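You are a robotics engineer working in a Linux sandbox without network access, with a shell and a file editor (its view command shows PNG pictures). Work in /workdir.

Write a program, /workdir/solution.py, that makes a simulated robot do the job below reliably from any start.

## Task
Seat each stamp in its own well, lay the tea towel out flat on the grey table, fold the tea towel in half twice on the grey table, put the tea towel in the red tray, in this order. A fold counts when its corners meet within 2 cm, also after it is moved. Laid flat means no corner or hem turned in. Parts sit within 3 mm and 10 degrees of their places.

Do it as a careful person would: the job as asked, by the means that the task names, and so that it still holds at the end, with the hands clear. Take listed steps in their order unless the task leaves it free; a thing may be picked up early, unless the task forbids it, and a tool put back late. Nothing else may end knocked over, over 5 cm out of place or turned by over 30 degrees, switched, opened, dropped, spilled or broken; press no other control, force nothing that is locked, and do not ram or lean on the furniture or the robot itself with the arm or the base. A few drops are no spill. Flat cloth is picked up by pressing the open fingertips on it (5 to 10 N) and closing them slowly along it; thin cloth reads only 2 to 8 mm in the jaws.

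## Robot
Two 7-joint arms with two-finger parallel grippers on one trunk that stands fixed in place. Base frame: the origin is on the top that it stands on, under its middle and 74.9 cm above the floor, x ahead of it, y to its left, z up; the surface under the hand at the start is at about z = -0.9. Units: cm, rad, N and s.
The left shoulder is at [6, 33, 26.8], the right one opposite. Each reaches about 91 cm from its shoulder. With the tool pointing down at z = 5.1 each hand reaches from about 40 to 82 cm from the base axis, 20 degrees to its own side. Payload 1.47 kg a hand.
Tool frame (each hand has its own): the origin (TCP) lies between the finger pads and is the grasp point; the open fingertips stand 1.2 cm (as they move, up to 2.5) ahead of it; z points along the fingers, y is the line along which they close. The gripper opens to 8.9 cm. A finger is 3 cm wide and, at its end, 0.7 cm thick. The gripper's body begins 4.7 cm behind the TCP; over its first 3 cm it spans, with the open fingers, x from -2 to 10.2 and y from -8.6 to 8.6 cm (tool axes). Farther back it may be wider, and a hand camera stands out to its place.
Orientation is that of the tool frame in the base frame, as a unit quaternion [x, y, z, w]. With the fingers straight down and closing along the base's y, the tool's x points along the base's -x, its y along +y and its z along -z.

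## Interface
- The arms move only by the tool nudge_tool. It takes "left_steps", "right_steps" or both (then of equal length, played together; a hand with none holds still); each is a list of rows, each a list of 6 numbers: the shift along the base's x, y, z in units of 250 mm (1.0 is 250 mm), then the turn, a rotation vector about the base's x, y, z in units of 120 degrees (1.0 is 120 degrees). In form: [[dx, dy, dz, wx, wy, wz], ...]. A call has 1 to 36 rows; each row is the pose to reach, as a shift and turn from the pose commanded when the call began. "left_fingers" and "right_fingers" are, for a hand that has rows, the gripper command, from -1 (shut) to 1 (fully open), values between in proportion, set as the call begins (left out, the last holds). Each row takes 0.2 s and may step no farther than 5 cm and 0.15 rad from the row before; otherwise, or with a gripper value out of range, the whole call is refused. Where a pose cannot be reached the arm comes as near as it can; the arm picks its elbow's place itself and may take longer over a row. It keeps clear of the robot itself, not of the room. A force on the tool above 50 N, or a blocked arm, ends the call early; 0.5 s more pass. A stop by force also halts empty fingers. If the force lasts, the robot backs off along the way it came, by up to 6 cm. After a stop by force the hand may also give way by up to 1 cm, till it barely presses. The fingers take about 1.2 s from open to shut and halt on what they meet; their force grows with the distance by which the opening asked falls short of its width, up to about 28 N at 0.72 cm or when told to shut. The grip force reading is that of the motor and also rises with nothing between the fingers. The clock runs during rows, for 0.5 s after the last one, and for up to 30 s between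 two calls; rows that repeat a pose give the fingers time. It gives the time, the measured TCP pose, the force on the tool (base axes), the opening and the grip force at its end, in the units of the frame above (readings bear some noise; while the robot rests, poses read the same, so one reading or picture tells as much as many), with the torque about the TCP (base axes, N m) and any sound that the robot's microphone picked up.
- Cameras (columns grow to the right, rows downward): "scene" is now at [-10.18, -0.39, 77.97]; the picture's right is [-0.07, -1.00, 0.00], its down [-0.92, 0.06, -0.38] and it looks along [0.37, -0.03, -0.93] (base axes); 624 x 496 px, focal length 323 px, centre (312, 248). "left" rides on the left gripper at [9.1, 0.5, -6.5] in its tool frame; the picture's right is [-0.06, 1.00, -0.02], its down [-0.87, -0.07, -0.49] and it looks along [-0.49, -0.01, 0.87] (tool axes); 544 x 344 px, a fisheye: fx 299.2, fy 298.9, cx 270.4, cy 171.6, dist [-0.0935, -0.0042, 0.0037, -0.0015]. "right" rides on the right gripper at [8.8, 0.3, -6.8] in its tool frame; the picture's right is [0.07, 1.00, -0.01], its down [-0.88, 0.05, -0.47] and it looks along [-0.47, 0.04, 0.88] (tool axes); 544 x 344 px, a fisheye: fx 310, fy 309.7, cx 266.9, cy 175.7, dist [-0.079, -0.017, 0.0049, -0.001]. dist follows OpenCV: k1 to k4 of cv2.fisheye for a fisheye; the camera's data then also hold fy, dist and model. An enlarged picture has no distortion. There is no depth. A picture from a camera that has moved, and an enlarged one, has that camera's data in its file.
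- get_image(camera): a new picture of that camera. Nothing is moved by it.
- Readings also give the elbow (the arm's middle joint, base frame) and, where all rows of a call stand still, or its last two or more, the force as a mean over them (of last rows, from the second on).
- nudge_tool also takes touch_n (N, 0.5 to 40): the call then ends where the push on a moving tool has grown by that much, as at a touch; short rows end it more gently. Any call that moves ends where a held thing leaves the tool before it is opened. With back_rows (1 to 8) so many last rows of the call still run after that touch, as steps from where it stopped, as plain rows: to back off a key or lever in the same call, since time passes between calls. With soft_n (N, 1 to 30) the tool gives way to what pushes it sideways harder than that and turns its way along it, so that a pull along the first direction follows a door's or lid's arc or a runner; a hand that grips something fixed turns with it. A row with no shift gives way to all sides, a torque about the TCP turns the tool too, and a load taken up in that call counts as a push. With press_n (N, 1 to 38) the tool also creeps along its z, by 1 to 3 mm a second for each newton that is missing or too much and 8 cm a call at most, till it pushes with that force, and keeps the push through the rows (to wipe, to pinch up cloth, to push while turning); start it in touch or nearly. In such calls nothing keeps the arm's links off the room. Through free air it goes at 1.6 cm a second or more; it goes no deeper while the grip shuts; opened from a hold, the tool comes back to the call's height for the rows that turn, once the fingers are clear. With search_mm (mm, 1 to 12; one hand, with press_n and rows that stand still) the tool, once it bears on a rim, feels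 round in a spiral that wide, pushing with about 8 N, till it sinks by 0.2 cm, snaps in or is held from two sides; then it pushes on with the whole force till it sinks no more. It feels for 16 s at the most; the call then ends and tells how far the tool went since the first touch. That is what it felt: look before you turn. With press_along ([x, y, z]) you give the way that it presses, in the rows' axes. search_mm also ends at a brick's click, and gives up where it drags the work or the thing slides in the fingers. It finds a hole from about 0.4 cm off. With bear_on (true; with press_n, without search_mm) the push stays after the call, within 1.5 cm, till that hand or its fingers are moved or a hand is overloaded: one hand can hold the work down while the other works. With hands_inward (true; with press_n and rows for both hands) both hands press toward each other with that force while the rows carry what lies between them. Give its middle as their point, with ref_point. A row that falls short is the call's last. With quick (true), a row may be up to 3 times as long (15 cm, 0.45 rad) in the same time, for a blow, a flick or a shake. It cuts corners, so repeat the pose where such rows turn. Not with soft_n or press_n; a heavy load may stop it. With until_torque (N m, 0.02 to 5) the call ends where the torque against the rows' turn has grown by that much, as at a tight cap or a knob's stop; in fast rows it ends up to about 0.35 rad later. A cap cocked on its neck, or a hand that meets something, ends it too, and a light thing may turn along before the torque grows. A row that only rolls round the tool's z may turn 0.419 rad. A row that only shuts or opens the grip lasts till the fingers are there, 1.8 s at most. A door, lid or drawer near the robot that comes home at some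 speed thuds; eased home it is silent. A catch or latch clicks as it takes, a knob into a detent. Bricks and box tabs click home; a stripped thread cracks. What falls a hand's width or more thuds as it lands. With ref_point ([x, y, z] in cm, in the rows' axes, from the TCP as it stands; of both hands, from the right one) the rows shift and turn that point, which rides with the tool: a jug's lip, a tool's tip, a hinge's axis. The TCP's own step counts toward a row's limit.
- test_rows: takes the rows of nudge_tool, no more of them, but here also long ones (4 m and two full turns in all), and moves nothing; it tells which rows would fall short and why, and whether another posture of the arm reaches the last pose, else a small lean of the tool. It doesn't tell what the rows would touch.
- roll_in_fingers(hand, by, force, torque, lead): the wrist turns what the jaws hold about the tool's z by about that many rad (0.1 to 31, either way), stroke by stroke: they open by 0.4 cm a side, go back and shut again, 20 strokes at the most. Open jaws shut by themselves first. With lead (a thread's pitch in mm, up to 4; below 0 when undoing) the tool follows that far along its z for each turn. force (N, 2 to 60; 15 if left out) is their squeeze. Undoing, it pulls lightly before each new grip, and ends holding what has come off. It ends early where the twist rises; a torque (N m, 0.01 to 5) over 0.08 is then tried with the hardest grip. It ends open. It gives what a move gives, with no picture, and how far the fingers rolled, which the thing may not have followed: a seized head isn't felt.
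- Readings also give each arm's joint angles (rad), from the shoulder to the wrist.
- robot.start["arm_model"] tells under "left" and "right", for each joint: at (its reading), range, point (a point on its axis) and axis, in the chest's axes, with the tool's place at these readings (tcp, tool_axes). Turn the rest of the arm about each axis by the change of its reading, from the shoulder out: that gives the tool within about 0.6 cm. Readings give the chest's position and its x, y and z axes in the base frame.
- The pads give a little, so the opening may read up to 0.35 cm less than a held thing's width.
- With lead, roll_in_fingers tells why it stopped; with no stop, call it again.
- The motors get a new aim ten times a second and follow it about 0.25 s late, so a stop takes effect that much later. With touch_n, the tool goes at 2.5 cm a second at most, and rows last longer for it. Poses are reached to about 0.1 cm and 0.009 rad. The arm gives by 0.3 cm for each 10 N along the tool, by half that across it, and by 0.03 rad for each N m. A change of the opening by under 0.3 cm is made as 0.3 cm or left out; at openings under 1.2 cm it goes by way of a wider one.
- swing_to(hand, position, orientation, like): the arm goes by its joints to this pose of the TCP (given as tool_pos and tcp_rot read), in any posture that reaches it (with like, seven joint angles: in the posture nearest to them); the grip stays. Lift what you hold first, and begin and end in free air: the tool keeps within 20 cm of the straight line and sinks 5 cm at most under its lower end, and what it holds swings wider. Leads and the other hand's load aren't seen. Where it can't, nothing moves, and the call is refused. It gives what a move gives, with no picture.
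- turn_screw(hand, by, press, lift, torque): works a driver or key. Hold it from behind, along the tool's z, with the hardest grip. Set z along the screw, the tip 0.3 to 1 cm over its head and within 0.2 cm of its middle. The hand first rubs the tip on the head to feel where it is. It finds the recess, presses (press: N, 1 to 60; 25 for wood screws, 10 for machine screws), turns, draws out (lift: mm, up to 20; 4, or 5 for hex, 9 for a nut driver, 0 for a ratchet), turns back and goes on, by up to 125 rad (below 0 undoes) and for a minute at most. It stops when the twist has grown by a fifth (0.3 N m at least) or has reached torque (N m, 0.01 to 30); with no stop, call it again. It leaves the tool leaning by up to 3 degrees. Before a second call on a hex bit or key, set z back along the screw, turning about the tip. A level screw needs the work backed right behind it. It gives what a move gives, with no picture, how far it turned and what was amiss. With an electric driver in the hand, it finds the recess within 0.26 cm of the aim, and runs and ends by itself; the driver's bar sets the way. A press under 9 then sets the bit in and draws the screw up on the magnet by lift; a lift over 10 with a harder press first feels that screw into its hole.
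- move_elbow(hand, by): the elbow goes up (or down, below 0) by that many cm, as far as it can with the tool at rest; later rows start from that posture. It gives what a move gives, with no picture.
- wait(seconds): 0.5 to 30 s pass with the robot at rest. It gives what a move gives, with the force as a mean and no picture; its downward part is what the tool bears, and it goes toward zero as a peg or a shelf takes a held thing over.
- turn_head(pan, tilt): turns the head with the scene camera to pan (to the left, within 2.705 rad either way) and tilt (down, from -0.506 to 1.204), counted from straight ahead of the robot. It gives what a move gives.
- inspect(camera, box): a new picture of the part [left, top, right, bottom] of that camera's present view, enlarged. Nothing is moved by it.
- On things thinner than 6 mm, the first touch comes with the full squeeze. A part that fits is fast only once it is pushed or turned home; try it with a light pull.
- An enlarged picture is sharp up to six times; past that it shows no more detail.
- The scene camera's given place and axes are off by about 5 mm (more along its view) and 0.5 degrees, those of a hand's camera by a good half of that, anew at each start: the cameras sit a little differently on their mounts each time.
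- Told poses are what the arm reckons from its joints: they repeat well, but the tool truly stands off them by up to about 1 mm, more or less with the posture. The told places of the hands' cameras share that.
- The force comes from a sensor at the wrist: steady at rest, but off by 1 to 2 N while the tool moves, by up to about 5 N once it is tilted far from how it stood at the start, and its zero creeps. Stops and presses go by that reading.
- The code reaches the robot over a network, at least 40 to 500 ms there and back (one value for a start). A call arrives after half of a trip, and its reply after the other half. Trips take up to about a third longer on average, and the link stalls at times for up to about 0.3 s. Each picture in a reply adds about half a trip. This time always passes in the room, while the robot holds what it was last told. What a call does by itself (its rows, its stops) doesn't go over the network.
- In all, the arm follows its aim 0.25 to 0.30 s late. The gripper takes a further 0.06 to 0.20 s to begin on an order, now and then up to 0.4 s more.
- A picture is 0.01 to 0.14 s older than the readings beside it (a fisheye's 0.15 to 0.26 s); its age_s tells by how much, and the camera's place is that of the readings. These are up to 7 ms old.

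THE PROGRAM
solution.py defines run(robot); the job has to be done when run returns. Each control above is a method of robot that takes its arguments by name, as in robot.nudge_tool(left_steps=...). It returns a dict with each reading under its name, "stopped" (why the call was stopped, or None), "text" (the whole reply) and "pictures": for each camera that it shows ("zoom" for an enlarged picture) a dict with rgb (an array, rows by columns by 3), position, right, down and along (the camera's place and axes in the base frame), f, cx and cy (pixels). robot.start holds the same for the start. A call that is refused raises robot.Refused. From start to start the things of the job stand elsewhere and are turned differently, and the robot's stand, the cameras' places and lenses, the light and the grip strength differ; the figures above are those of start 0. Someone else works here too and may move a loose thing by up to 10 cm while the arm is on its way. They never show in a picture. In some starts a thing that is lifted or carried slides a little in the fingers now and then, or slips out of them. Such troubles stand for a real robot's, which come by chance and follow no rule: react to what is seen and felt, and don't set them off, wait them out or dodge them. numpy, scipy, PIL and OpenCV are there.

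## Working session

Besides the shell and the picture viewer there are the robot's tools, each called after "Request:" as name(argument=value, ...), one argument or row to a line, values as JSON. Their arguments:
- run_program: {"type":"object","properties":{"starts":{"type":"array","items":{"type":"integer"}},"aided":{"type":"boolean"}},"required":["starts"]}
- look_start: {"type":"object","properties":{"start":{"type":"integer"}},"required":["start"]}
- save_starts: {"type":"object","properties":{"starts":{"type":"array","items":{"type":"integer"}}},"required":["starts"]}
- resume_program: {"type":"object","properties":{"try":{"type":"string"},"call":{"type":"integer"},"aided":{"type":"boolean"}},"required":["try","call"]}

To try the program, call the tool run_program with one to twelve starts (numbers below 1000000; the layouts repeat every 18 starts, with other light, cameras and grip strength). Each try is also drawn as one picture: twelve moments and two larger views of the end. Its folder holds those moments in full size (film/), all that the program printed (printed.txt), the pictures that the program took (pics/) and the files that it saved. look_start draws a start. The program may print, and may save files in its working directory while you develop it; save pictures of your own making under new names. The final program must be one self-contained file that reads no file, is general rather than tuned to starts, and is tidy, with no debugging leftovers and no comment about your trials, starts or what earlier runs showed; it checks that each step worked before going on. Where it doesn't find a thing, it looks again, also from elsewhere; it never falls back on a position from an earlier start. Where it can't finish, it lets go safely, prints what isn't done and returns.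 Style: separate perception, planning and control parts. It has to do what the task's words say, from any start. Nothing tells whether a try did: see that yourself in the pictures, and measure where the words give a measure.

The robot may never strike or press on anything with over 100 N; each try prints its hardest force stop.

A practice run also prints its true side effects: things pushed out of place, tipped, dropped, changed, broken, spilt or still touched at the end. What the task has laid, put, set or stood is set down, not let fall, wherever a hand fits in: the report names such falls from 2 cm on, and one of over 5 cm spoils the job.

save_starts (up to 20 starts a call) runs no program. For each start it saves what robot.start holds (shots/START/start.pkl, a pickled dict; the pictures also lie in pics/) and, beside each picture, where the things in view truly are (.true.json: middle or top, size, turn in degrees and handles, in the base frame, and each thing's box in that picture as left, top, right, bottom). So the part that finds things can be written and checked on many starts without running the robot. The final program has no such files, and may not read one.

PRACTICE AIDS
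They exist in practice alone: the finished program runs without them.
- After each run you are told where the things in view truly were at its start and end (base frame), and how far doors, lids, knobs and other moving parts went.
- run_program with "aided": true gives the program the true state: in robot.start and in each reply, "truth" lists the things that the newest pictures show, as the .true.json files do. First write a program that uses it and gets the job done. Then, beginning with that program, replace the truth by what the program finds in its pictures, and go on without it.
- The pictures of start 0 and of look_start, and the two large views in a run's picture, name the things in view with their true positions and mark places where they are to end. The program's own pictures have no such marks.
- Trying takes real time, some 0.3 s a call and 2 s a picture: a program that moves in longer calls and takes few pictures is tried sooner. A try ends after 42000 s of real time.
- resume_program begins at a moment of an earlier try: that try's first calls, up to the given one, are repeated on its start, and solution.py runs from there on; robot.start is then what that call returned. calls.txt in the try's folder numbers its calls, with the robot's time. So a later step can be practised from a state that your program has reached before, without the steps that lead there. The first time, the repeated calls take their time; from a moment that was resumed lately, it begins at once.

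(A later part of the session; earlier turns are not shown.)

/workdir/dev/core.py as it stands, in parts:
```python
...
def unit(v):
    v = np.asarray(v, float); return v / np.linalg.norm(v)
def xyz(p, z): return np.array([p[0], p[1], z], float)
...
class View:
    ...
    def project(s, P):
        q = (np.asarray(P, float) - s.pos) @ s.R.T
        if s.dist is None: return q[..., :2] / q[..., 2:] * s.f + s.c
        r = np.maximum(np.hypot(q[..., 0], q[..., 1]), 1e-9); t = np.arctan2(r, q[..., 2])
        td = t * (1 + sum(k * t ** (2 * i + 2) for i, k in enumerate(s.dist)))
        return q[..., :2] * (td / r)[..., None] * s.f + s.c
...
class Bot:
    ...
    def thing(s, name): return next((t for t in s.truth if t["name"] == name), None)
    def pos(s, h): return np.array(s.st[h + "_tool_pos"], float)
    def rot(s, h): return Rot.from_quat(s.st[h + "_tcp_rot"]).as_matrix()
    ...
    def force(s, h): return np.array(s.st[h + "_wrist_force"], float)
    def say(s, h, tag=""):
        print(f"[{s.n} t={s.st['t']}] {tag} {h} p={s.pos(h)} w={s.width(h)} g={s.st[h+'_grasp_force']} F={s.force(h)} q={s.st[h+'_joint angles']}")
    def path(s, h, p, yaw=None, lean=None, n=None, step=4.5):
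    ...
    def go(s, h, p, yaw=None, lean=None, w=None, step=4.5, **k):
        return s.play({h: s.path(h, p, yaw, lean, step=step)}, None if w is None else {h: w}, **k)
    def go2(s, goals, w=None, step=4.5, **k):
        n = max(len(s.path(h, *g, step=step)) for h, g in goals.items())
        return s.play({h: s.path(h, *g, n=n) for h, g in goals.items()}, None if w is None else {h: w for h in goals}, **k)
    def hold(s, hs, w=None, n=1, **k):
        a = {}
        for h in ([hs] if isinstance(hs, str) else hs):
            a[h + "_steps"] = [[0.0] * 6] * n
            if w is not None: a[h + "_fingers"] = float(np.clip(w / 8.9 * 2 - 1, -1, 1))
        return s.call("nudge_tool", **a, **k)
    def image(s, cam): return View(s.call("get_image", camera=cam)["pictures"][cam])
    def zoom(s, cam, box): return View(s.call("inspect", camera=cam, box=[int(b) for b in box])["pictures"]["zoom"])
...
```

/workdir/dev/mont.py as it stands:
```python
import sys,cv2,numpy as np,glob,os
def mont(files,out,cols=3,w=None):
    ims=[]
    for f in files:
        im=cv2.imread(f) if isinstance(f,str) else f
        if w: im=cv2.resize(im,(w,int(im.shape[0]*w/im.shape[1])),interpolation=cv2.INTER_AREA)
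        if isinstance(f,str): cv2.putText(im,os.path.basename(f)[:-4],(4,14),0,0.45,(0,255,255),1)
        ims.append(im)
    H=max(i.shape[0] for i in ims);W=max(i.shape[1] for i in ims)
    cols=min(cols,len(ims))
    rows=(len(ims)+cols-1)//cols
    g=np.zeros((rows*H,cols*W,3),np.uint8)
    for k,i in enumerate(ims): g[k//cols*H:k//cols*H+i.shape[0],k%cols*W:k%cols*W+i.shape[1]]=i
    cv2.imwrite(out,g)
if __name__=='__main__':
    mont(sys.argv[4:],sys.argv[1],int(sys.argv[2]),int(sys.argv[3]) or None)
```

View /workdir/out/m.png

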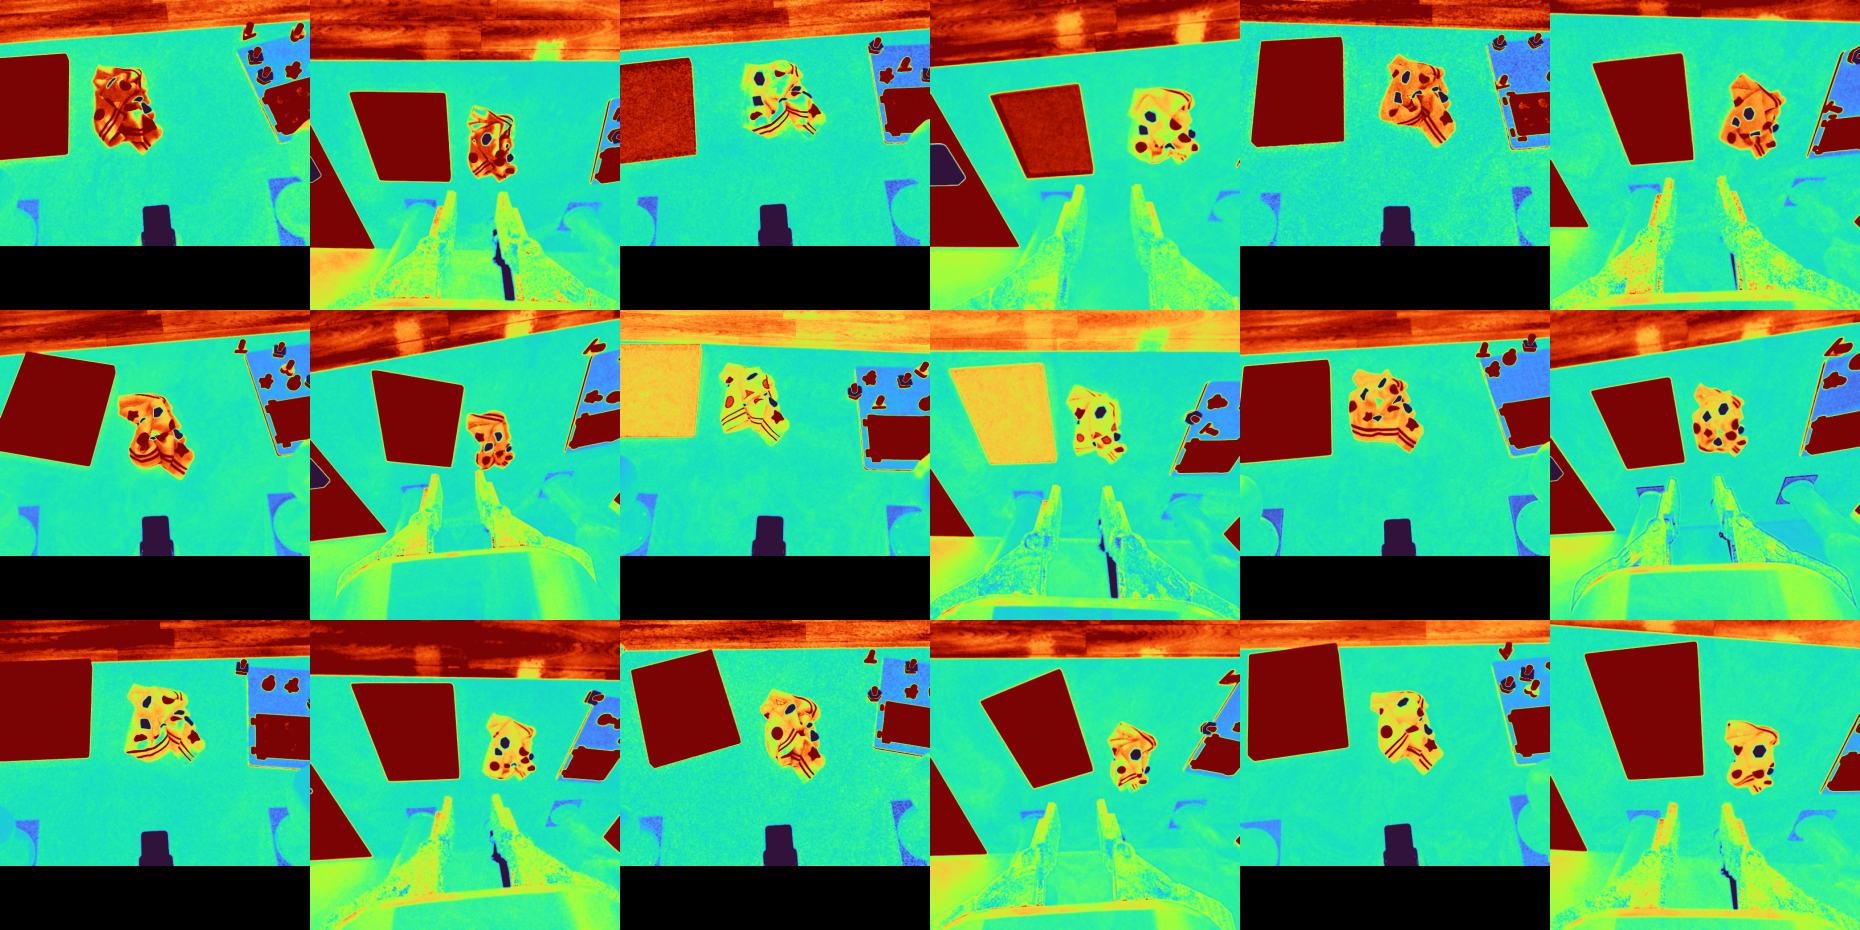

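```bash
cd /workdir; head -9 runs/006_start0/calls.txt | tr '\n' ';'; echo;  head -9 runs/006_start3/calls.txt | tr '\n' ';'; echo; sed -n 28,34p runs/005_start0/calls.txt | tr '\n' ';'
cat > dev/cloth.py <<'E'
from scipy import ndimage as ndi

def disc(r):
    n = max(1, int(round(r))); return cv2.getStructuringElement(cv2.MORPH_ELLIPSE, (2 * n + 1, 2 * n + 1))
def morph(m, op, r): return cv2.morphologyEx(m.astype(np.uint8), op, disc(r)) > 0
def cross2(a, b): return a[..., 0] * b[..., 1] - a[..., 1] * b[..., 0]
def heading(v): return np.arctan2(v[1], v[0])
def direction(a): return np.array([np.cos(a), np.sin(a)])

class Plan:
    """A picture laid onto the level plane z: rows run along x, columns along y."""
    def __init__(s, view, z, lo, hi, res):
        s.lo, s.res, s.z, s.view = np.array(lo, float), res, z, view
        xs, ys = (np.arange(lo[i], hi[i], res) for i in (0, 1))
        s.xy = np.stack(np.meshgrid(xs, ys, indexing="ij"), -1)
        P = np.dstack([s.xy, np.full(s.xy.shape[:2], z)])
        px = view.project(P).astype(np.float32)
        H, W = view.rgb.shape[:2]
        s.seen = (px > 1).all(-1) & (px[..., 0] < W - 2) & (px[..., 1] < H - 2) & ((P - view.pos) @ view.R[2] > 0)
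        s.rgb = cv2.remap(cv2.GaussianBlur(view.rgb.astype(np.float32), (0, 0), 0.6), px[..., 0], px[..., 1], cv2.INTER_LINEAR)
        L = np.log(s.rgb + 4)
        s.light = s.rgb.max(-1)
        s.seen &= s.light > 45
        u = (L[..., 0] + L[..., 1]) / 2 - L[..., 2]; v = L[..., 0] - L[..., 1]
        s.u, s.v = u, v
    def balance(s, grey=None):
        ok = s.seen & (np.abs(s.u) < 0.4) & (np.abs(s.v) < 0.25) & (s.light < 250)
        if grey is not None: ok &= (np.abs(s.u - grey[0]) < 0.035)
        if ok.sum() > 200:
            h, e = np.histogram(s.u[ok], 160, (-0.4, 0.4)); u0 = e[ndi.gaussian_filter1d(h.astype(float), 1).argmax()] + 0.0025
            near = ok & (np.abs(s.u - u0) < 0.015); grey = (np.median(s.u[near]), np.median(s.v[near]))
        s.yellow, s.red = s.u - grey[0], s.v - grey[1]
        return grey
    def cell(s, p): return (np.asarray(p)[..., :2] - s.lo) / s.res
    def sample(s, img, p):
        c = s.cell(p); return ndi.map_coordinates(img.astype(np.float32), [c[..., 0], c[..., 1]], order=1)
    def outline(s, mask):
        cs, _ = cv2.findContours(mask.astype(np.uint8), cv2.RETR_EXTERNAL, cv2.CHAIN_APPROX_NONE)
        c = max(cs, key=cv2.contourArea)[:, 0, ::-1] * s.res + s.lo
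        c = ndi.gaussian_filter1d(c, 1.0, axis=0, mode="wrap")
        if cross2(c, np.roll(c, -1, 0)).sum() < 0: c = c[::-1]
        c = np.vstack([c, c[:1]]); t = np.r_[0, np.cumsum(np.linalg.norm(np.diff(c, axis=0), axis=1))]
        u = np.arange(0, t[-1], 0.1)
        return np.c_[np.interp(u, t, c[:, 0]), np.interp(u, t, c[:, 1])]

def biggest(mask, weight=None):
    lab, n = ndi.label(mask)
    if n == 0: return mask
    return lab == 1 + np.argmax(ndi.sum(mask if weight is None else weight, lab, range(1, n + 1)))

def table_mask(pl):
    grey = pl.seen & (np.abs(pl.yellow) < 0.03) & (np.abs(pl.red) < 0.04)
    grey = biggest(morph(morph(grey, cv2.MORPH_CLOSE, 1), cv2.MORPH_OPEN, 0.6 / pl.res))
    hull = cv2.convexHull(np.argwhere(grey)[:, ::-1].astype(np.int32))
    return cv2.fillConvexPoly(np.zeros(grey.shape, np.uint8), hull, 1) > 0

def towel_mask(pl, allowed=None):
    red = pl.red > 0.45
    tray = morph(red, cv2.MORPH_OPEN, 3.0 / pl.res)
    tray = morph(morph(tray, cv2.MORPH_DILATE, 1.6 / pl.res) & (pl.red > 0.3), cv2.MORPH_DILATE, 0.45 / pl.res)
    ok = pl.seen & ~tray
    if allowed is not None: ok &= allowed
    cream = morph(ok & (pl.yellow > 0.04) & (pl.yellow < 0.25) & (np.abs(pl.red) < 0.1), cv2.MORPH_OPEN, 0.4 / pl.res)
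    if not cream.any(): return cream
    level = np.median(pl.yellow[cream])
    m = ok & ((pl.yellow > 0.5 * level) | (np.hypot(pl.yellow, pl.red) > 0.2) | (pl.light > 252))
    m = morph(m, cv2.MORPH_OPEN, 1)
    m = biggest(morph(m, cv2.MORPH_CLOSE, 0.25 / pl.res), cream)
    return ndi.binary_fill_holes(m)

def find_corners(pl, mask):
    c = pl.outline(mask); n = len(c); k = 20
    f, g = np.roll(c, -k, 0) - c, np.roll(c, k, 0) - c
    ang = np.arctan2(cross2(f, g), (f * g).sum(1)) % (2 * np.pi)
    out = []
    for i in np.flatnonzero((ang == ndi.minimum_filter1d(ang, 2 * k + 1, mode="wrap")) & (ang < 2.25)):
        sides = []
        for sgn in (1, -1):
            p = c[(i + sgn * np.arange(4, 36)) % n]; m = p.mean(0); d = np.linalg.svd(p - m)[2][0]
            sides.append((m, d * np.sign(d @ (m - c[i]))))
        (m1, d1), (m2, d2) = sides
        tip = c[i]
        if abs(cross2(d1, d2)) > 0.3:
            x = m1 + d1 * cross2(m2 - m1, d2) / cross2(d1, d2)
            if np.linalg.norm(x - tip) < 0.7: tip = x
        out.append(dict(tip=tip, d=(d1, d2), angle=np.degrees(np.arctan2(cross2(d1, d2), d1 @ d2))))
    return out
E
cat > dev/t2.py <<'E'
import sys,pickle
sys.path.insert(0,'dev')
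from mont import mont
exec(open('dev/core.py').read()); exec(open('dev/cloth.py').read())
ims=[]
for s in (0,1,2,3,4,6,7,9,11,13,14,15):
    DD=pickle.load(open(f'runs/007_start{s}/data.pkl','rb')); D=DD['views']
    T={t['name']:t for t in DD['truth']}; zt=T['grey table']['top'][2]; C=np.array(T['tea towel']['own_corners'])
    pl=Plan(View(D['scene']),zt,(5,-40),(66,40),0.125); g=pl.balance()
    g2=Plan(View(D['scene_towel']),zt,(5,-40),(66,40),0.25).balance();g3=Plan(View(D['scene_f']),zt,(5,-40),(66,40),0.25).balance()
    gl=[Plan(View(D[k]),zt,(5,-40),(66,40),0.25).balance()[0] for k in ('lsurvey_f','lsurvey','towel0')]
    m=towel_mask(pl,morph(table_mask(pl),cv2.MORPH_ERODE,3))
    cs=find_corners(pl,m); c=min(cs,key=lambda c:np.linalg.norm(c['tip']-C[0,:2]))
    t=np.arange(0,5,0.1); a,b=c['d'][1],c['d'][0]
    prof=np.mean([pl.sample(pl.red,c['tip']+a*k+b*t[:,None]) for k in (0.5,1,1.5,2)],0)
    pk=[round(t[i],1) for i in range(1,49) if prof[i]>0.3 and prof[i]>=prof[i-1] and prof[i]>prof[i+1]]
    print(s,np.round([g[0],g2[0],g3[0]],3),np.round(gl,3),np.round(c['tip']-C[0,:2],1),round(c['angle']),pk,round(prof.max(),2), (prof>prof.max()/2).sum())
    im=pl.rgb.astype(np.uint8)[...,::-1].copy(); im[m^ndi.binary_erosion(m)]=(255,0,255)
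    for c in cs: cv2.circle(im,tuple(int(x) for x in pl.cell(c['tip'])[::-1]),5,(255,0,0),1)
    ims.append(im[::-1,::-1][60:420,140:500].copy())
mont(ims,'out/m.png',6,300)
E
python3 dev/t2.py
```

```text
1 3.6 s nudge_tool;2 7.5 s nudge_tool;3 11.2 s nudge_tool;4 12.1 s nudge_tool;5 13.3 s nudge_tool;6 14.7 s nudge_tool;7 20.6 s nudge_tool;8 24.4 s nudge_tool;9 27.0 s nudge_tool;
1 3.6 s nudge_tool;2 7.3 s nudge_tool;3 11.0 s nudge_tool;4 12.4 s nudge_tool;5 13.6 s nudge_tool;6 14.9 s nudge_tool;7 20.8 s nudge_tool;8 24.5 s nudge_tool;9 27.6 s nudge_tool;
28 58.9 s nudge_tool;29 60.5 s nudge_tool;30 60.7 s get_image;31 61.1 s get_image;32 61.4 s inspect;33 68.7 s nudge_tool;34 68.9 s get_image;0 [0.075 0.076 0.076] [0.006 0.068 0.069] [ 1.4 -2.2] 81 [np.float64(0.6), np.float64(2.0)] 0.39 21
1 [0.015 0.015 0.017] [0.018 0.03  0.03 ] [0.5 0.4] 83 [np.float64(1.9), np.float64(3.1)] 0.71 8
2 [-0.015 -0.014 -0.015] [ 0.005 -0.012 -0.013] [0.7 0.1] 83 [np.float64(2.0), np.float64(3.1)] 0.8 6
3 [-0.003 -0.004 -0.004] [0.035 0.029 0.028] [ 2.5 -0.4] 41 [np.float64(0.5), np.float64(4.5)] 0.47 16
4 [0.047 0.048 0.051] [0.084 0.023 0.024] [ 0.5 -0.3] 87 [np.float64(2.0), np.float64(3.2)] 0.69 7
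6 [0.028 0.028 0.028] [-0.045 -0.028 -0.028] [ 1.1 -1.2] 127 [] 0.28 17
7 [0.03 0.03 0.03] [0.079 0.076 0.076] [0.6 0.2] 84 [np.float64(1.9), np.float64(3.1)] 0.78 6
9 [0.093 0.092 0.096] [0.07  0.063 0.062] [1.  0.3] 158 [] 0.27 23
11 [-0.126 -0.125 -0.125] [-0.043 -0.17  -0.171] [-0.5 -0.1] 81 [np.float64(1.9), np.float64(3.1)] 0.48 8
13 [-0.021 -0.021 -0.022] [-0.003 -0.036 -0.036] [ 0.4 -0.1] 80 [np.float64(2.0), np.float64(3.2)] 0.51 7
14 [0.092 0.093 0.093] [0.049 0.133 0.133] [ 0.2 -0.1] 88 [np.float64(2.0), np.float64(3.2)] 0.64 7
15 [0.018 0.018 0.02 ] [ 0.034 -0.029 -0.029] [0.1 0.5] 90 [np.float64(1.7), np.float64(3.0)] 0.54 7
```

View /workdir/out/m.png

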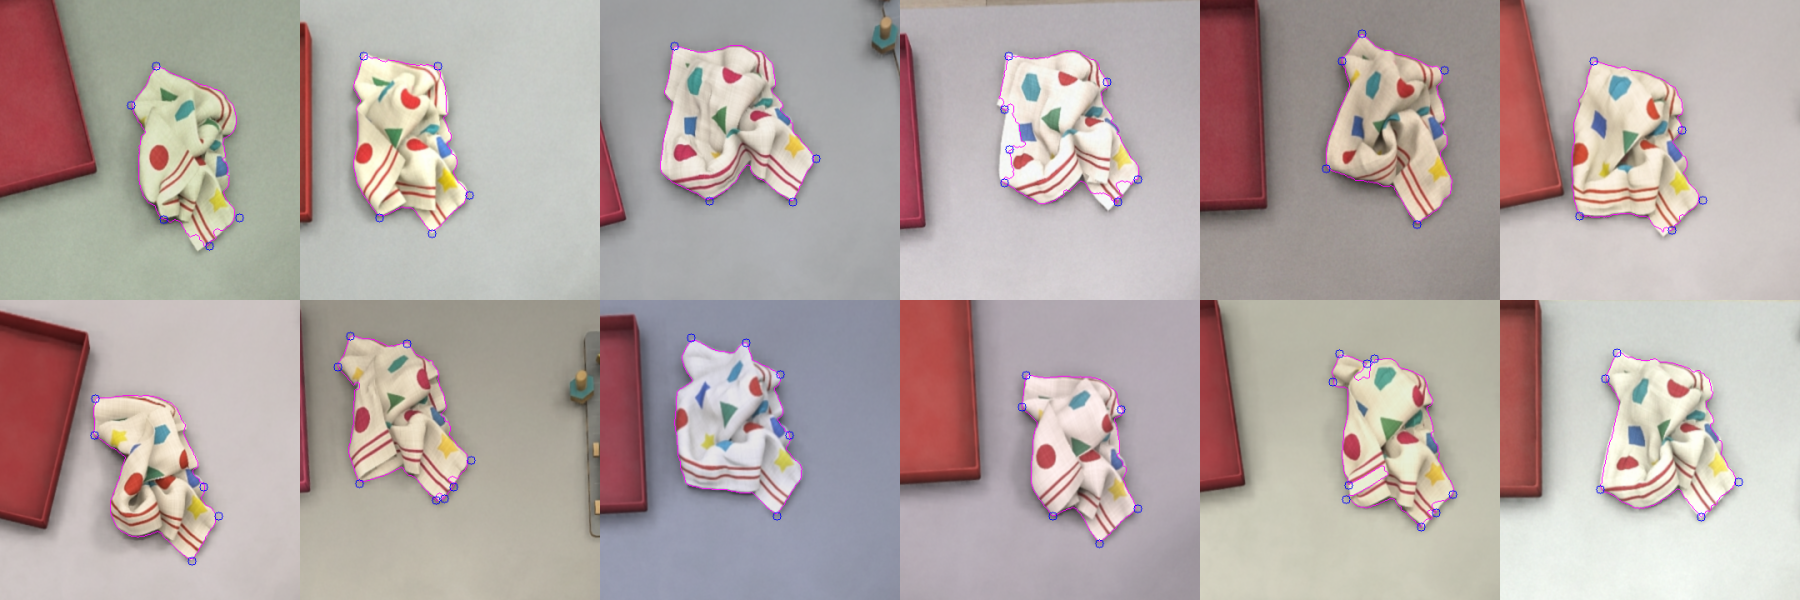

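```bash
cd /workdir; python3 - <<'E'
s=open('dev/cloth.py').read()
a=s.index("    level = np.median(pl.yellow[cream])"); b=s.index("    m = morph(m, cv2.MORPH_OPEN, 1)")
s=s[:a]+'''    tint = np.hypot(np.where(pl.yellow > 0, pl.yellow, 0.4 * pl.yellow), 0.6 * pl.red)
    bright = np.log(pl.rgb.mean(-1) + 4)
    bare = morph(ok & (tint < 0.025) & (pl.light < 248), cv2.MORPH_CLOSE, 1) & ~morph(cream, cv2.MORPH_DILATE, 2.5 / pl.res)
    small = lambda a: cv2.GaussianBlur(cv2.resize(a.astype(np.float32), None, fx=pl.res, fy=pl.res, interpolation=cv2.INTER_AREA), (0, 0), 5)
    mean = bright[bare].mean() if bare.any() else bright.max()
    ground = cv2.resize((small(bright * bare) + 1e-4 * mean) / (small(bare) + 1e-4), bright.shape[::-1])
    score = tint / 0.045 + np.clip((bright - ground - 0.04) / 0.12, -0.3, 0.75) + (pl.light > 250) * 0.5
    m = ok & (score > 1)
'''+s[b:]
s=s.replace("        out.append(dict(tip=tip, d=(d1, d2), angle=np.degrees(np.arctan2(cross2(d1, d2), d1 @ d2))))",
'''        s1, s2 = stripe_score(pl, tip, d1, d2), stripe_score(pl, tip, d2, d1)
        a, b = (d1, d2) if s1 > s2 else (d2, d1)
        out.append(dict(tip=tip, a=a, b=b, score=max(s1, s2), angle=np.degrees(np.arctan2(cross2(d1, d2), d1 @ d2))))''')
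s+='''
def stripe_score(pl, tip, a, b):
    """Likeness of the two red stripes running along a, beside the short hem."""
    t = np.arange(0.4, 4.4, 0.1); k = np.arange(0.4, 2.5, 0.3)
    r = np.clip(pl.sample(pl.red, tip + a * k[:, None, None] + b * t[None, :, None]), 0, 0.6)
    r = r - r.mean(); best = 0
    for shift in np.arange(-0.4, 0.41, 0.1):
        for scale in (0.85, 0.93, 1.0):
            for slope in (-0.2, -0.1, 0, 0.1, 0.2):
                x = (t[None] - shift - slope * (k[:, None] - 0.8)) / scale
                m = np.exp(-((x - 1.95) / 0.27) ** 2) + np.exp(-((x - 3.12) / 0.27) ** 2); m -= m.mean()
                best = max(best, (m * r).mean() / m.std() / (r.std() + 0.01))
    return best
'''
open('dev/cloth.py','w').write(s)
s=open('dev/t2.py').read()
a=s.index("    g2=Plan"); b=s.index("    m=towel_mask"); s=s[:a]+s[b:]
a=s.index("    t=np.arange"); b=s.index("    im=pl.rgb")
s=s[:a]+"    print(s,np.round(c['tip']-C[0,:2],1),round(c['angle']),round(c['score'],2),np.round([k['score'] for k in cs],2))\n"+s[b:]
open('dev/t2.py','w').write(s)
E
python3 dev/t2.py
```

```text
0 [ 0.7 -0.4] 86 0.93 [0.93 0.25 0.09 0.19 0.33]
1 [0.4 0.4] 83 0.92 [0.92 0.26 0.3  0.19]
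2 [0.8 0.1] 84 0.92 [0.92 0.24 0.13 0.06]
3 [1.2 0.9] 86 0.9 [0.9  0.14 0.28 0.3  0.18]
4 [ 0.5 -0.3] 88 0.94 [0.6  0.1  0.29 0.2  0.94]
6 [ 0.1 -0. ] 87 0.91 [0.91 0.16 0.14 0.55]
7 [0.5 0.2] 83 0.93 [0.93 0.26 0.21 0.23 0.15]
9 [0.4 1.1] 84 0.92 [0.24 0.   0.27 0.28 0.35 0.92]
11 [-0.5 -0.1] 82 0.9 [0.2  0.2  0.35 0.01 0.07 0.17 0.9 ]
13 [ 0.5 -0.2] 82 0.92 [0.92 0.16 0.43 0.16 0.26 0.77]
14 [ 0.  -0.5] 84 0.92 [0.92 0.27 0.35 0.33 0.24]
15 [0.1 0.5] 88 0.9 [0.9  0.22 0.09 0.   0.15]
```

View /workdir/out/m.png

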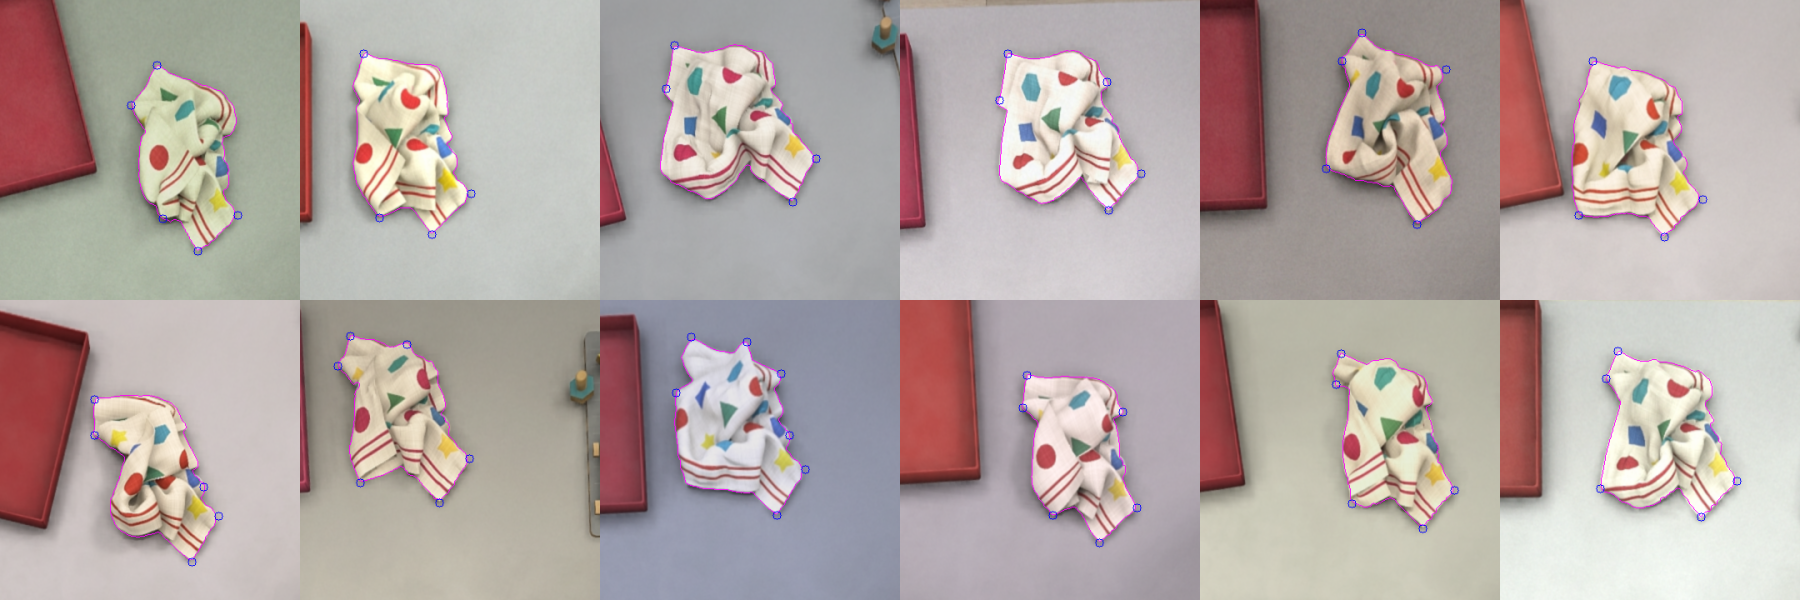

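```bash
cd /workdir
cat > dev/ex.py <<'E'
import builtins
_log = open("log.txt", "a")
def print(*a): builtins.print(*a, file=_log, flush=True)
np.set_printoptions(precision=2, suppress=True)
def mount(b, h):
    if not hasattr(b, "mounts"): b.mounts = {}
    if h not in b.mounts:
        v = b.image(h); R0 = b.rot(h); v.pos = R0.T @ (v.pos - b.pos(h)); v.R = v.R @ R0; b.mounts[h] = v
    return b.mounts[h]
def hand_zoom(b, h, P, radius):
    v = mount(b, h); q = b.rot(h).T @ (np.array(P) - b.pos(h))
    c = v.project(q); r = np.arctan(radius / np.linalg.norm(q - v.pos)) * v.f[0]
    return b.zoom(h, [max(0, c[0] - r), max(0, c[1] - r), min(544, c[0] + r), min(344, c[1] + r)])
def scene_zoom(b, lo=(8, -28), hi=(60, 28)):
    if not hasattr(b, "sv"): b.sv = b.image("scene")
    P = b.sv.project(np.array([[x, y, 0] for x in (lo[0], hi[0]) for y in (lo[1], hi[1])]))
    return b.zoom("scene", [*P.min(0), *P.max(0)])
def scene_corners(b, zt, tag=""):
    pl = Plan(scene_zoom(b), zt, (5, -30), (66, 40), 0.125); pl.balance()
    m = towel_mask(pl, morph(table_mask(pl), cv2.MORPH_ERODE, 3))
    cs = find_corners(pl, m); t = b.thing("tea towel")
    print(f"[{b.n} t={b.st['t']}]", tag, "truth", t["own_corners"], t["lies_open"], t["top_z"], "area", round(m.sum() * pl.res ** 2))
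    print("     seen", [(np.round(c["tip"], 1).tolist(), round(float(c["score"]), 2), int(np.sign(cross2(c["a"], c["b"])))) for c in cs])
    return cs
def refine(b, h, tip, zt):
    pl = Plan(hand_zoom(b, h, xyz(tip, zt), 9), zt, tip - 10, tip + 10, 0.08); pl.balance()
    cs = find_corners(pl, towel_mask(pl))
    c = min(cs, key=lambda c: np.linalg.norm(c["tip"] - tip) - 3 * c["score"])
    print("     refined", c["tip"], round(c["score"], 2), round(c["angle"])); return c
def shut(b, hs, press=6):
    hs = [hs] if isinstance(hs, str) else hs
    b.hold(hs, 0, 2, press_n=press)
    for h in hs: b.say(h, "shut")
    for h in hs:
        if b.st[h + "_grasp_force"] < 15:
            b.go(h, b.pos(h) + [0, 0, 0.25], w=0); b.hold(h, 0, 1); b.say(h, "reshut")
def pinch_corner(b, h, c, zt, flip=True, inset=2.6, w=3.0):
    def pose(c):
        d = unit(c["a"] + c["b"]); return c["tip"] + inset * d, heading(d) + np.pi * flip
    g, yaw = pose(c)
    b.go(h, xyz(g, zt + 12), yaw, (0, 0), w=w)
    c = refine(b, h, c["tip"], zt); g, yaw = pose(c)
    b.go(h, xyz(g, zt + 2.9), yaw, step=3)
    shut(b, h); return c
def stretch(b, most, n=3):
    l, r = b.pos("left"), b.pos("right"); u = unit(l - r); e = (most - np.linalg.norm(l - r)) / 2
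    res = b.go2({"left": (l + e * u,), "right": (r - e * u,)}, step=0.3, touch_n=n)
    print("stretch", np.linalg.norm(b.pos("left") - b.pos("right")), b.force("left"), b.force("right"), res["stopped"])
E
cat > dev/e4.py <<'E'
def run(robot):
    b = Bot(robot)
    zt = b.thing("grey table")["top"][2]
    yc = (b.thing("red tray")["top"][1] + b.thing("grey project board")["centre"][1]) / 2
    b.go2({"left": ([45, 15, 28], -1.5, (0, 0)), "right": ([40, -25, 25], 1.5, (0, 0))}, w=3)
    cs = scene_corners(b, zt, "start")
    c0 = pinch_corner(b, "left", max(cs, key=lambda c: c["score"]), zt)
    b.go("left", [30, yc, 30], step=4)
    b.go("left", [24, yc + 3, 54], 0.0, step=4)
    b.go("left", [20, yc + 3, 53]); b.image("right"); print(b.thing("tea towel"))
    b.go("left", [60, yc, 16], step=3)
    cs = scene_corners(b, zt, "kite")
    c2 = pinch_corner(b, "right", min(cs, key=lambda c: c["tip"][0]), zt)
    b.go2({"left": ([59, yc - 10, 32], 0.0), "right": ([19, yc - 4, 32], np.pi)}, step=3)
    stretch(b, 52)
    b.image("scene"); print(b.thing("tea towel"))
    l, r = b.pos("left"), b.pos("right"); u = unit(l - r); s = np.array([-u[1], u[0], 0])
    b.go2({"left": (xyz(l + 25 * s - 0.3 * u, zt + 6),), "right": (xyz(r + 22 * s + 0.3 * u, zt + 4),)}, step=2.5)
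    scene_corners(b, zt, "crown")
    b.hold("right", 4); b.go("right", b.pos("right") + [0, 0, 8]); b.go("right", [36, yc - 14, 28], 1.57)
    scene_corners(b, zt, "crown2"); b.zoom("right", [100, 0, 444, 300])
E
cat dev/core.py dev/cloth.py dev/ex.py dev/e4.py > solution.py
```

```text
(no output)
```

Request:
run_program(
  starts=[1,2,3,4,10,15],
  aided=true,
)

```text
start 1: the program ran to its end; ended at 58 s after 34 calls; force stops 0; side effects: tea towel is still touched; picture: runs/008_start1/film.png
truly, at the start (base frame, cm): yellow star stamp middle [42.1, -38.3, 2.0], turned 102.0 degrees; green triangle stamp middle [56.6, -28.7, 1.4], turned -71.0 degrees; red round stamp middle [44.3, -45.3, 2.0], turned 54.0 degrees; blue square stamp middle [47.6, -29.3, 2.0], turned 0.0 degrees; teal hexagon stamp middle [41.4, -30.6, 2.0], turned 18.0 degrees; pink heart stamp middle [54.4, -41.9, 2.0], turned 113.0 degrees; tea towel middle [36.3, 5.9, 1.3], its own corners [[22.9, 2.3, -0.5], [39.0, 1.6, -0.5], [46.1, 12.9, -0.5], [31.4, 5.8, 3.9]], 23% lying open; grey table top [19.7, -2.9, -0.6], turned -90.0 degrees; red tray top [38.5, 32.2, -0.2], turned -90.0 degrees; wooden stamp holder middle [32.7, -39.7, 1.1], turned 102.0 degrees; grey project board middle [39.2, -38.3, -0.1], turned 102.0 degrees; red tray middle [38.5, 32.2, 0.8], turned 90.0 degrees
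truly, at the end (base frame, cm): yellow star stamp middle [42.1, -38.3, 2.0], turned 102.0 degrees; green triangle stamp middle [56.6, -28.7, 1.4], turned -71.0 degrees; red round stamp middle [44.3, -45.3, 2.0], turned 54.0 degrees; blue square stamp middle [47.6, -29.3, 2.0], turned 0.0 degrees; teal hexagon stamp middle [41.4, -30.6, 2.0], turned 18.0 degrees; pink heart stamp middle [54.4, -41.9, 2.0], turned 113.0 degrees; tea towel middle [42.8, 8.8, -0.1], its own corners [[64.4, 15.0, -3.7], [35.4, -3.7, 0.3], [18.5, 18.5, -0.5], [53.3, -2.0, -0.5]], 52% lying open; grey table top [19.7, -2.9, -0.6], turned -90.0 degrees; red tray top [39.0, 33.4, -0.2], turned -92.0 degrees; red tray middle [39.0, 33.4, 0.8], turned 88.0 degrees; wooden stamp holder middle [32.7, -39.7, 1.1], turned 102.0 degrees; grey project board middle [39.2, -38.3, -0.1], turned 102.0 degrees

start 2: the program ran to its end; ended at 64 s after 36 calls; force stops 0; side effects: tea towel is still touched; picture: runs/008_start2/film.png
truly, at the start (base frame, cm): yellow star stamp middle [49.7, -34.0, 2.2], turned 21.0 degrees; green triangle stamp middle [58.6, -19.7, 1.9], turned 123.0 degrees; red round stamp middle [49.4, -40.4, 2.2], turned -21.0 degrees; blue square stamp middle [57.6, -31.6, 2.2], turned -57.0 degrees; teal hexagon stamp middle [51.3, -19.8, 1.9], turned -162.0 degrees; pink heart stamp middle [59.4, -39.6, 2.2], turned 71.0 degrees; tea towel middle [39.2, 2.0, 1.4], its own corners [[27.4, -6.5, -0.3], [43.1, -2.3, -0.3], [45.6, 11.1, -0.3], [32.5, 9.3, -0.1]], 27% lying open; grey table top [21.4, 0.0, -0.4], turned -84.0 degrees; red tray top [35.9, 33.0, 0.0], turned -75.0 degrees; wooden stamp holder middle [37.9, -35.3, 0.9], turned 105.0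 degrees; grey project board middle [44.7, -33.5, 0.1], turned 105.0 degrees; red tray middle [35.9, 33.0, 1.0], turned 105.0 degrees
truly, at the end (base frame, cm): yellow star stamp middle [49.7, -34.0, 2.2], turned 21.0 degrees; green triangle stamp middle [58.6, -19.7, 1.9], turned 123.0 degrees; red round stamp middle [49.4, -40.4, 2.2], turned -21.0 degrees; blue square stamp middle [57.6, -31.6, 2.2], turned -57.0 degrees; teal hexagon stamp middle [51.3, -19.8, 1.9], turned -162.0 degrees; pink heart stamp middle [59.4, -39.6, 2.2], turned 71.0 degrees; tea towel middle [38.8, 11.6, 0.3], its own corners [[65.3, 16.8, 4.0], [32.9, -7.6, 0.7], [14.0, 16.0, -0.3], [40.1, 3.2, -0.2]], 58% lying open; grey table top [21.4, 0.0, -0.4], turned -84.0 degrees; red tray top [37.4, 35.3, 0.0], turned -76.0 degrees; red tray middle [37.4, 35.3, 1.0], turned 104.0 degrees; wooden stamp holder middle [37.9, -35.3, 0.9], turned 105.0 degrees; grey project board middle [44.7, -33.5, 0.1], turned 105.0 degrees

start 3: the program ran to its end; ended at 59 s after 34 calls; force stops 0; side effects: none; picture: runs/008_start3/film.png
truly, at the start (base frame, cm): yellow star stamp middle [42.0, -31.4, 2.3], turned 24.0 degrees; green triangle stamp middle [45.5, -36.9, 2.3], turned -91.0 degrees; red round stamp middle [42.4, -50.4, 2.0], turned -88.0 degrees; blue square stamp middle [41.7, -42.7, 2.3], turned 169.0 degrees; teal hexagon stamp middle [51.8, -30.4, 2.3], turned -17.0 degrees; pink heart stamp middle [49.0, -47.4, 2.3], turned 177.0 degrees; tea towel middle [38.0, -3.7, 1.7], its own corners [[25.7, -9.8, -0.1], [41.3, -8.3, -0.1], [44.9, 5.1, -0.1], [31.4, 1.8, 0.3]], 26% lying open; grey table top [17.4, -5.0, -0.2], turned -89.0 degrees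; red tray top [36.5, 29.9, 0.2], turned -86.0 degrees; grey project board middle [38.0, -38.6, 0.3], turned 89.0 degrees; wooden stamp holder middle [31.7, -38.5, 1.3], turned 89.0 degrees; red tray middle [36.5, 29.9, 1.3], turned 94.0 degrees
truly, at the end (base frame, cm): yellow star stamp middle [42.0, -31.4, 2.3], turned 24.0 degrees; green triangle stamp middle [45.5, -36.9, 2.3], turned -91.0 degrees; red round stamp middle [42.4, -50.4, 2.0], turned -88.0 degrees; blue square stamp middle [41.7, -42.7, 2.3], turned 169.0 degrees; teal hexagon stamp middle [51.8, -30.4, 2.3], turned -17.0 degrees; pink heart stamp middle [49.0, -47.4, 2.3], turned 177.0 degrees; tea towel middle [30.3, 2.8, 1.6], its own corners [[20.0, -1.3, -0.1], [32.0, -7.0, -0.1], [41.3, 6.9, -0.1], [20.4, 7.7, 2.5]], 34% lying open; grey table top [17.4, -5.0, -0.2], turned -89.0 degrees; red tray top [36.5, 29.9, 0.2], turned -86.0 degrees; red tray middle [36.5, 29.9, 1.3], turned 94.0 degrees; wooden stamp holder middle [31.7, -38.5, 1.3], turned 89.0 degrees; grey project board middle [38.0, -38.6, 0.3], turned 89.0 degrees

start 4: the program ran to its end; ended at 69 s after 34 calls; force stops 0; side effects: tea towel is still touched; picture: runs/008_start4/film.png
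truly, at the start (base frame, cm): yellow star stamp middle [41.8, -48.9, 1.9], turned 172.0 degrees; green triangle stamp middle [41.2, -27.4, 2.3], turned 42.0 degrees; red round stamp middle [43.4, -41.4, 2.3], turned -165.0 degrees; blue square stamp middle [54.6, -38.5, 2.3], turned -65.0 degrees; teal hexagon stamp middle [54.2, -28.6, 2.3], turned -143.0 degrees; pink heart stamp middle [55.2, -47.7, 1.7], turned -115.0 degrees; tea towel middle [38.8, -6.3, 1.9], its own corners [[24.3, -9.8, 0.0], [41.5, -11.2, 0.0], [48.3, 0.5, 0.0], [35.0, -0.5, 0.1]], 23% lying open; grey table top [22.4, -1.8, -0.1], turned -94.0 degrees; red tray top [41.0, 23.9, 0.3], turned -87.0 degrees; wooden stamp holder middle [32.8, -37.4, 1.2], turned 94.0 degrees; grey project board middle [40.0, -36.9, 0.4], turned 94.0 degrees; red tray middle [41.0, 23.9, 1.4], turned 93.0 degrees
truly, at the end (base frame, cm): yellow star stamp middle [41.8, -48.9, 1.9], turned 172.0 degrees; green triangle stamp middle [41.2, -27.4, 2.3], turned 42.0 degrees; red round stamp middle [43.4, -41.4, 2.3], turned -165.0 degrees; blue square stamp middle [54.6, -38.5, 2.3], turned -65.0 degrees; teal hexagon stamp middle [54.2, -28.6, 2.3], turned -143.0 degrees; pink heart stamp middle [55.2, -47.7, 1.7], turned -115.0 degrees; tea towel middle [45.1, -0.5, 0.8], its own corners [[63.6, 14.0, 4.4], [40.8, 1.9, 0.0], [20.6, -1.7, 0.0], [49.7, -6.7, 0.1]], 40% lying open; grey table top [22.4, -1.8, -0.1], turned -94.0 degrees; red tray top [41.0, 23.9, 0.3], turned -87.0 degrees; red tray middle [41.0, 23.9, 1.4], turned 93.0 degrees; wooden stamp holder middle [32.8, -37.4, 1.2], turned 94.0 degrees; grey project board middle [40.0, -36.9, 0.4], turned 94.0 degrees

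start 10: the program ran to its end; ended at 69 s after 32 calls; force stops 0; side effects: none; picture: runs/008_start10/film.png
truly, at the start (base frame, cm): yellow star stamp middle [60.6, -44.5, 1.6], turned 72.0 degrees; green triangle stamp middle [60.0, -30.2, 1.6], turned -23.0 degrees; red round stamp middle [51.4, -46.2, 1.6], turned -124.0 degrees; blue square stamp middle [57.8, -39.1, 1.6], turned -34.0 degrees; teal hexagon stamp middle [52.4, -29.2, 1.6], turned -177.0 degrees; pink heart stamp middle [49.3, -36.0, 1.6], turned 121.0 degrees; tea towel middle [38.3, -5.8, 1.1], its own corners [[25.5, -11.7, -0.7], [41.1, -10.2, -0.7], [46.4, 2.0, -0.7], [30.9, -7.3, 2.4]], 23% lying open; grey table top [23.0, -2.7, -0.8], turned -86.0 degrees; red tray top [43.1, 31.4, -0.4], turned -85.0 degrees; wooden stamp holder middle [38.4, -35.7, 0.4], turned 86.0 degrees; grey project board middle [45.7, -36.2, -0.3], turned 86.0 degrees
truly, at the end (base frame, cm): yellow star stamp middle [60.6, -44.5, 1.6], turned 72.0 degrees; green triangle stamp middle [60.0, -30.2, 1.6], turned -23.0 degrees; red round stamp middle [51.4, -46.2, 1.6], turned -124.0 degrees; blue square stamp middle [57.8, -39.1, 1.6], turned -34.0 degrees; teal hexagon stamp middle [52.4, -29.2, 1.6], turned -177.0 degrees; pink heart stamp middle [49.3, -36.0, 1.6], turned 121.0 degrees; tea towel middle [31.4, 0.1, 1.2], its own corners [[16.9, 14.3, -0.7], [32.7, -9.9, -0.7], [45.2, 1.2, -0.7], [20.5, -3.4, -0.6]], 34% lying open; grey table top [23.0, -2.7, -0.8], turned -86.0 degrees; red tray top [43.1, 31.4, -0.4], turned -85.0 degrees; red tray middle [43.1, 31.4, 0.8], turned 95.0 degrees; wooden stamp holder middle [38.4, -35.7, 0.4], turned 86.0 degrees;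 grey project board middle [45.7, -36.2, -0.3], turned 86.0 degrees

start 15: the program ran to its end; ended at 58 s after 34 calls; force stops 0; side effects: tea towel is still touched; picture: runs/008_start15/film.png
truly, at the start (base frame, cm): yellow star stamp middle [46.9, -37.9, 1.7], turned -151.0 degrees; green triangle stamp middle [38.2, -45.7, 1.7], turned 178.0 degrees; red round stamp middle [47.9, -31.8, 1.7], turned 8.0 degrees; blue square stamp middle [53.9, -25.6, 1.1], turned 77.0 degrees; teal hexagon stamp middle [41.2, -42.7, 1.7], turned 38.0 degrees; pink heart stamp middle [48.6, -45.3, 1.7], turned 43.0 degrees; tea towel middle [38.5, -3.6, 1.1], its own corners [[25.8, -8.2, -0.7], [42.1, -8.1, -0.7], [46.7, 4.8, -0.7], [31.6, 3.5, -0.5]], 24% lying open; grey table top [18.8, 0.0, -0.8], turned -91.0 degrees; red tray top [43.5, 27.6, -0.4], turned -90.0 degrees; wooden stamp holder middle [31.9, -34.7, 0.5], turned 83.0 degrees; grey project board middle [38.6, -35.6, -0.3], turned 83.0 degrees
truly, at the end (base frame, cm): yellow star stamp middle [46.9, -37.9, 1.7], turned -151.0 degrees; green triangle stamp middle [38.2, -45.7, 1.7], turned 178.0 degrees; red round stamp middle [47.9, -31.8, 1.7], turned 8.0 degrees; blue square stamp middle [53.9, -25.6, 1.1], turned 77.0 degrees; teal hexagon stamp middle [41.2, -42.7, 1.7], turned 38.0 degrees; pink heart stamp middle [48.6, -45.3, 1.7], turned 43.0 degrees; tea towel middle [47.4, 1.0, 0.2], its own corners [[65.2, 15.1, 3.2], [35.6, -8.4, 0.3], [27.9, -1.3, -0.7], [49.3, -4.4, -0.7]], 31% lying open; grey table top [18.8, 0.0, -0.8], turned -91.0 degrees; red tray top [43.5, 27.6, -0.4], turned -90.0 degrees; red tray middle [43.5, 27.6, 0.8], turned 90.0 degrees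; wooden stamp holder middle [31.9, -34.7, 0.5], turned 83.0 degrees; grey project board middle [38.6, -35.6, -0.3], turned 83.0 degrees
```

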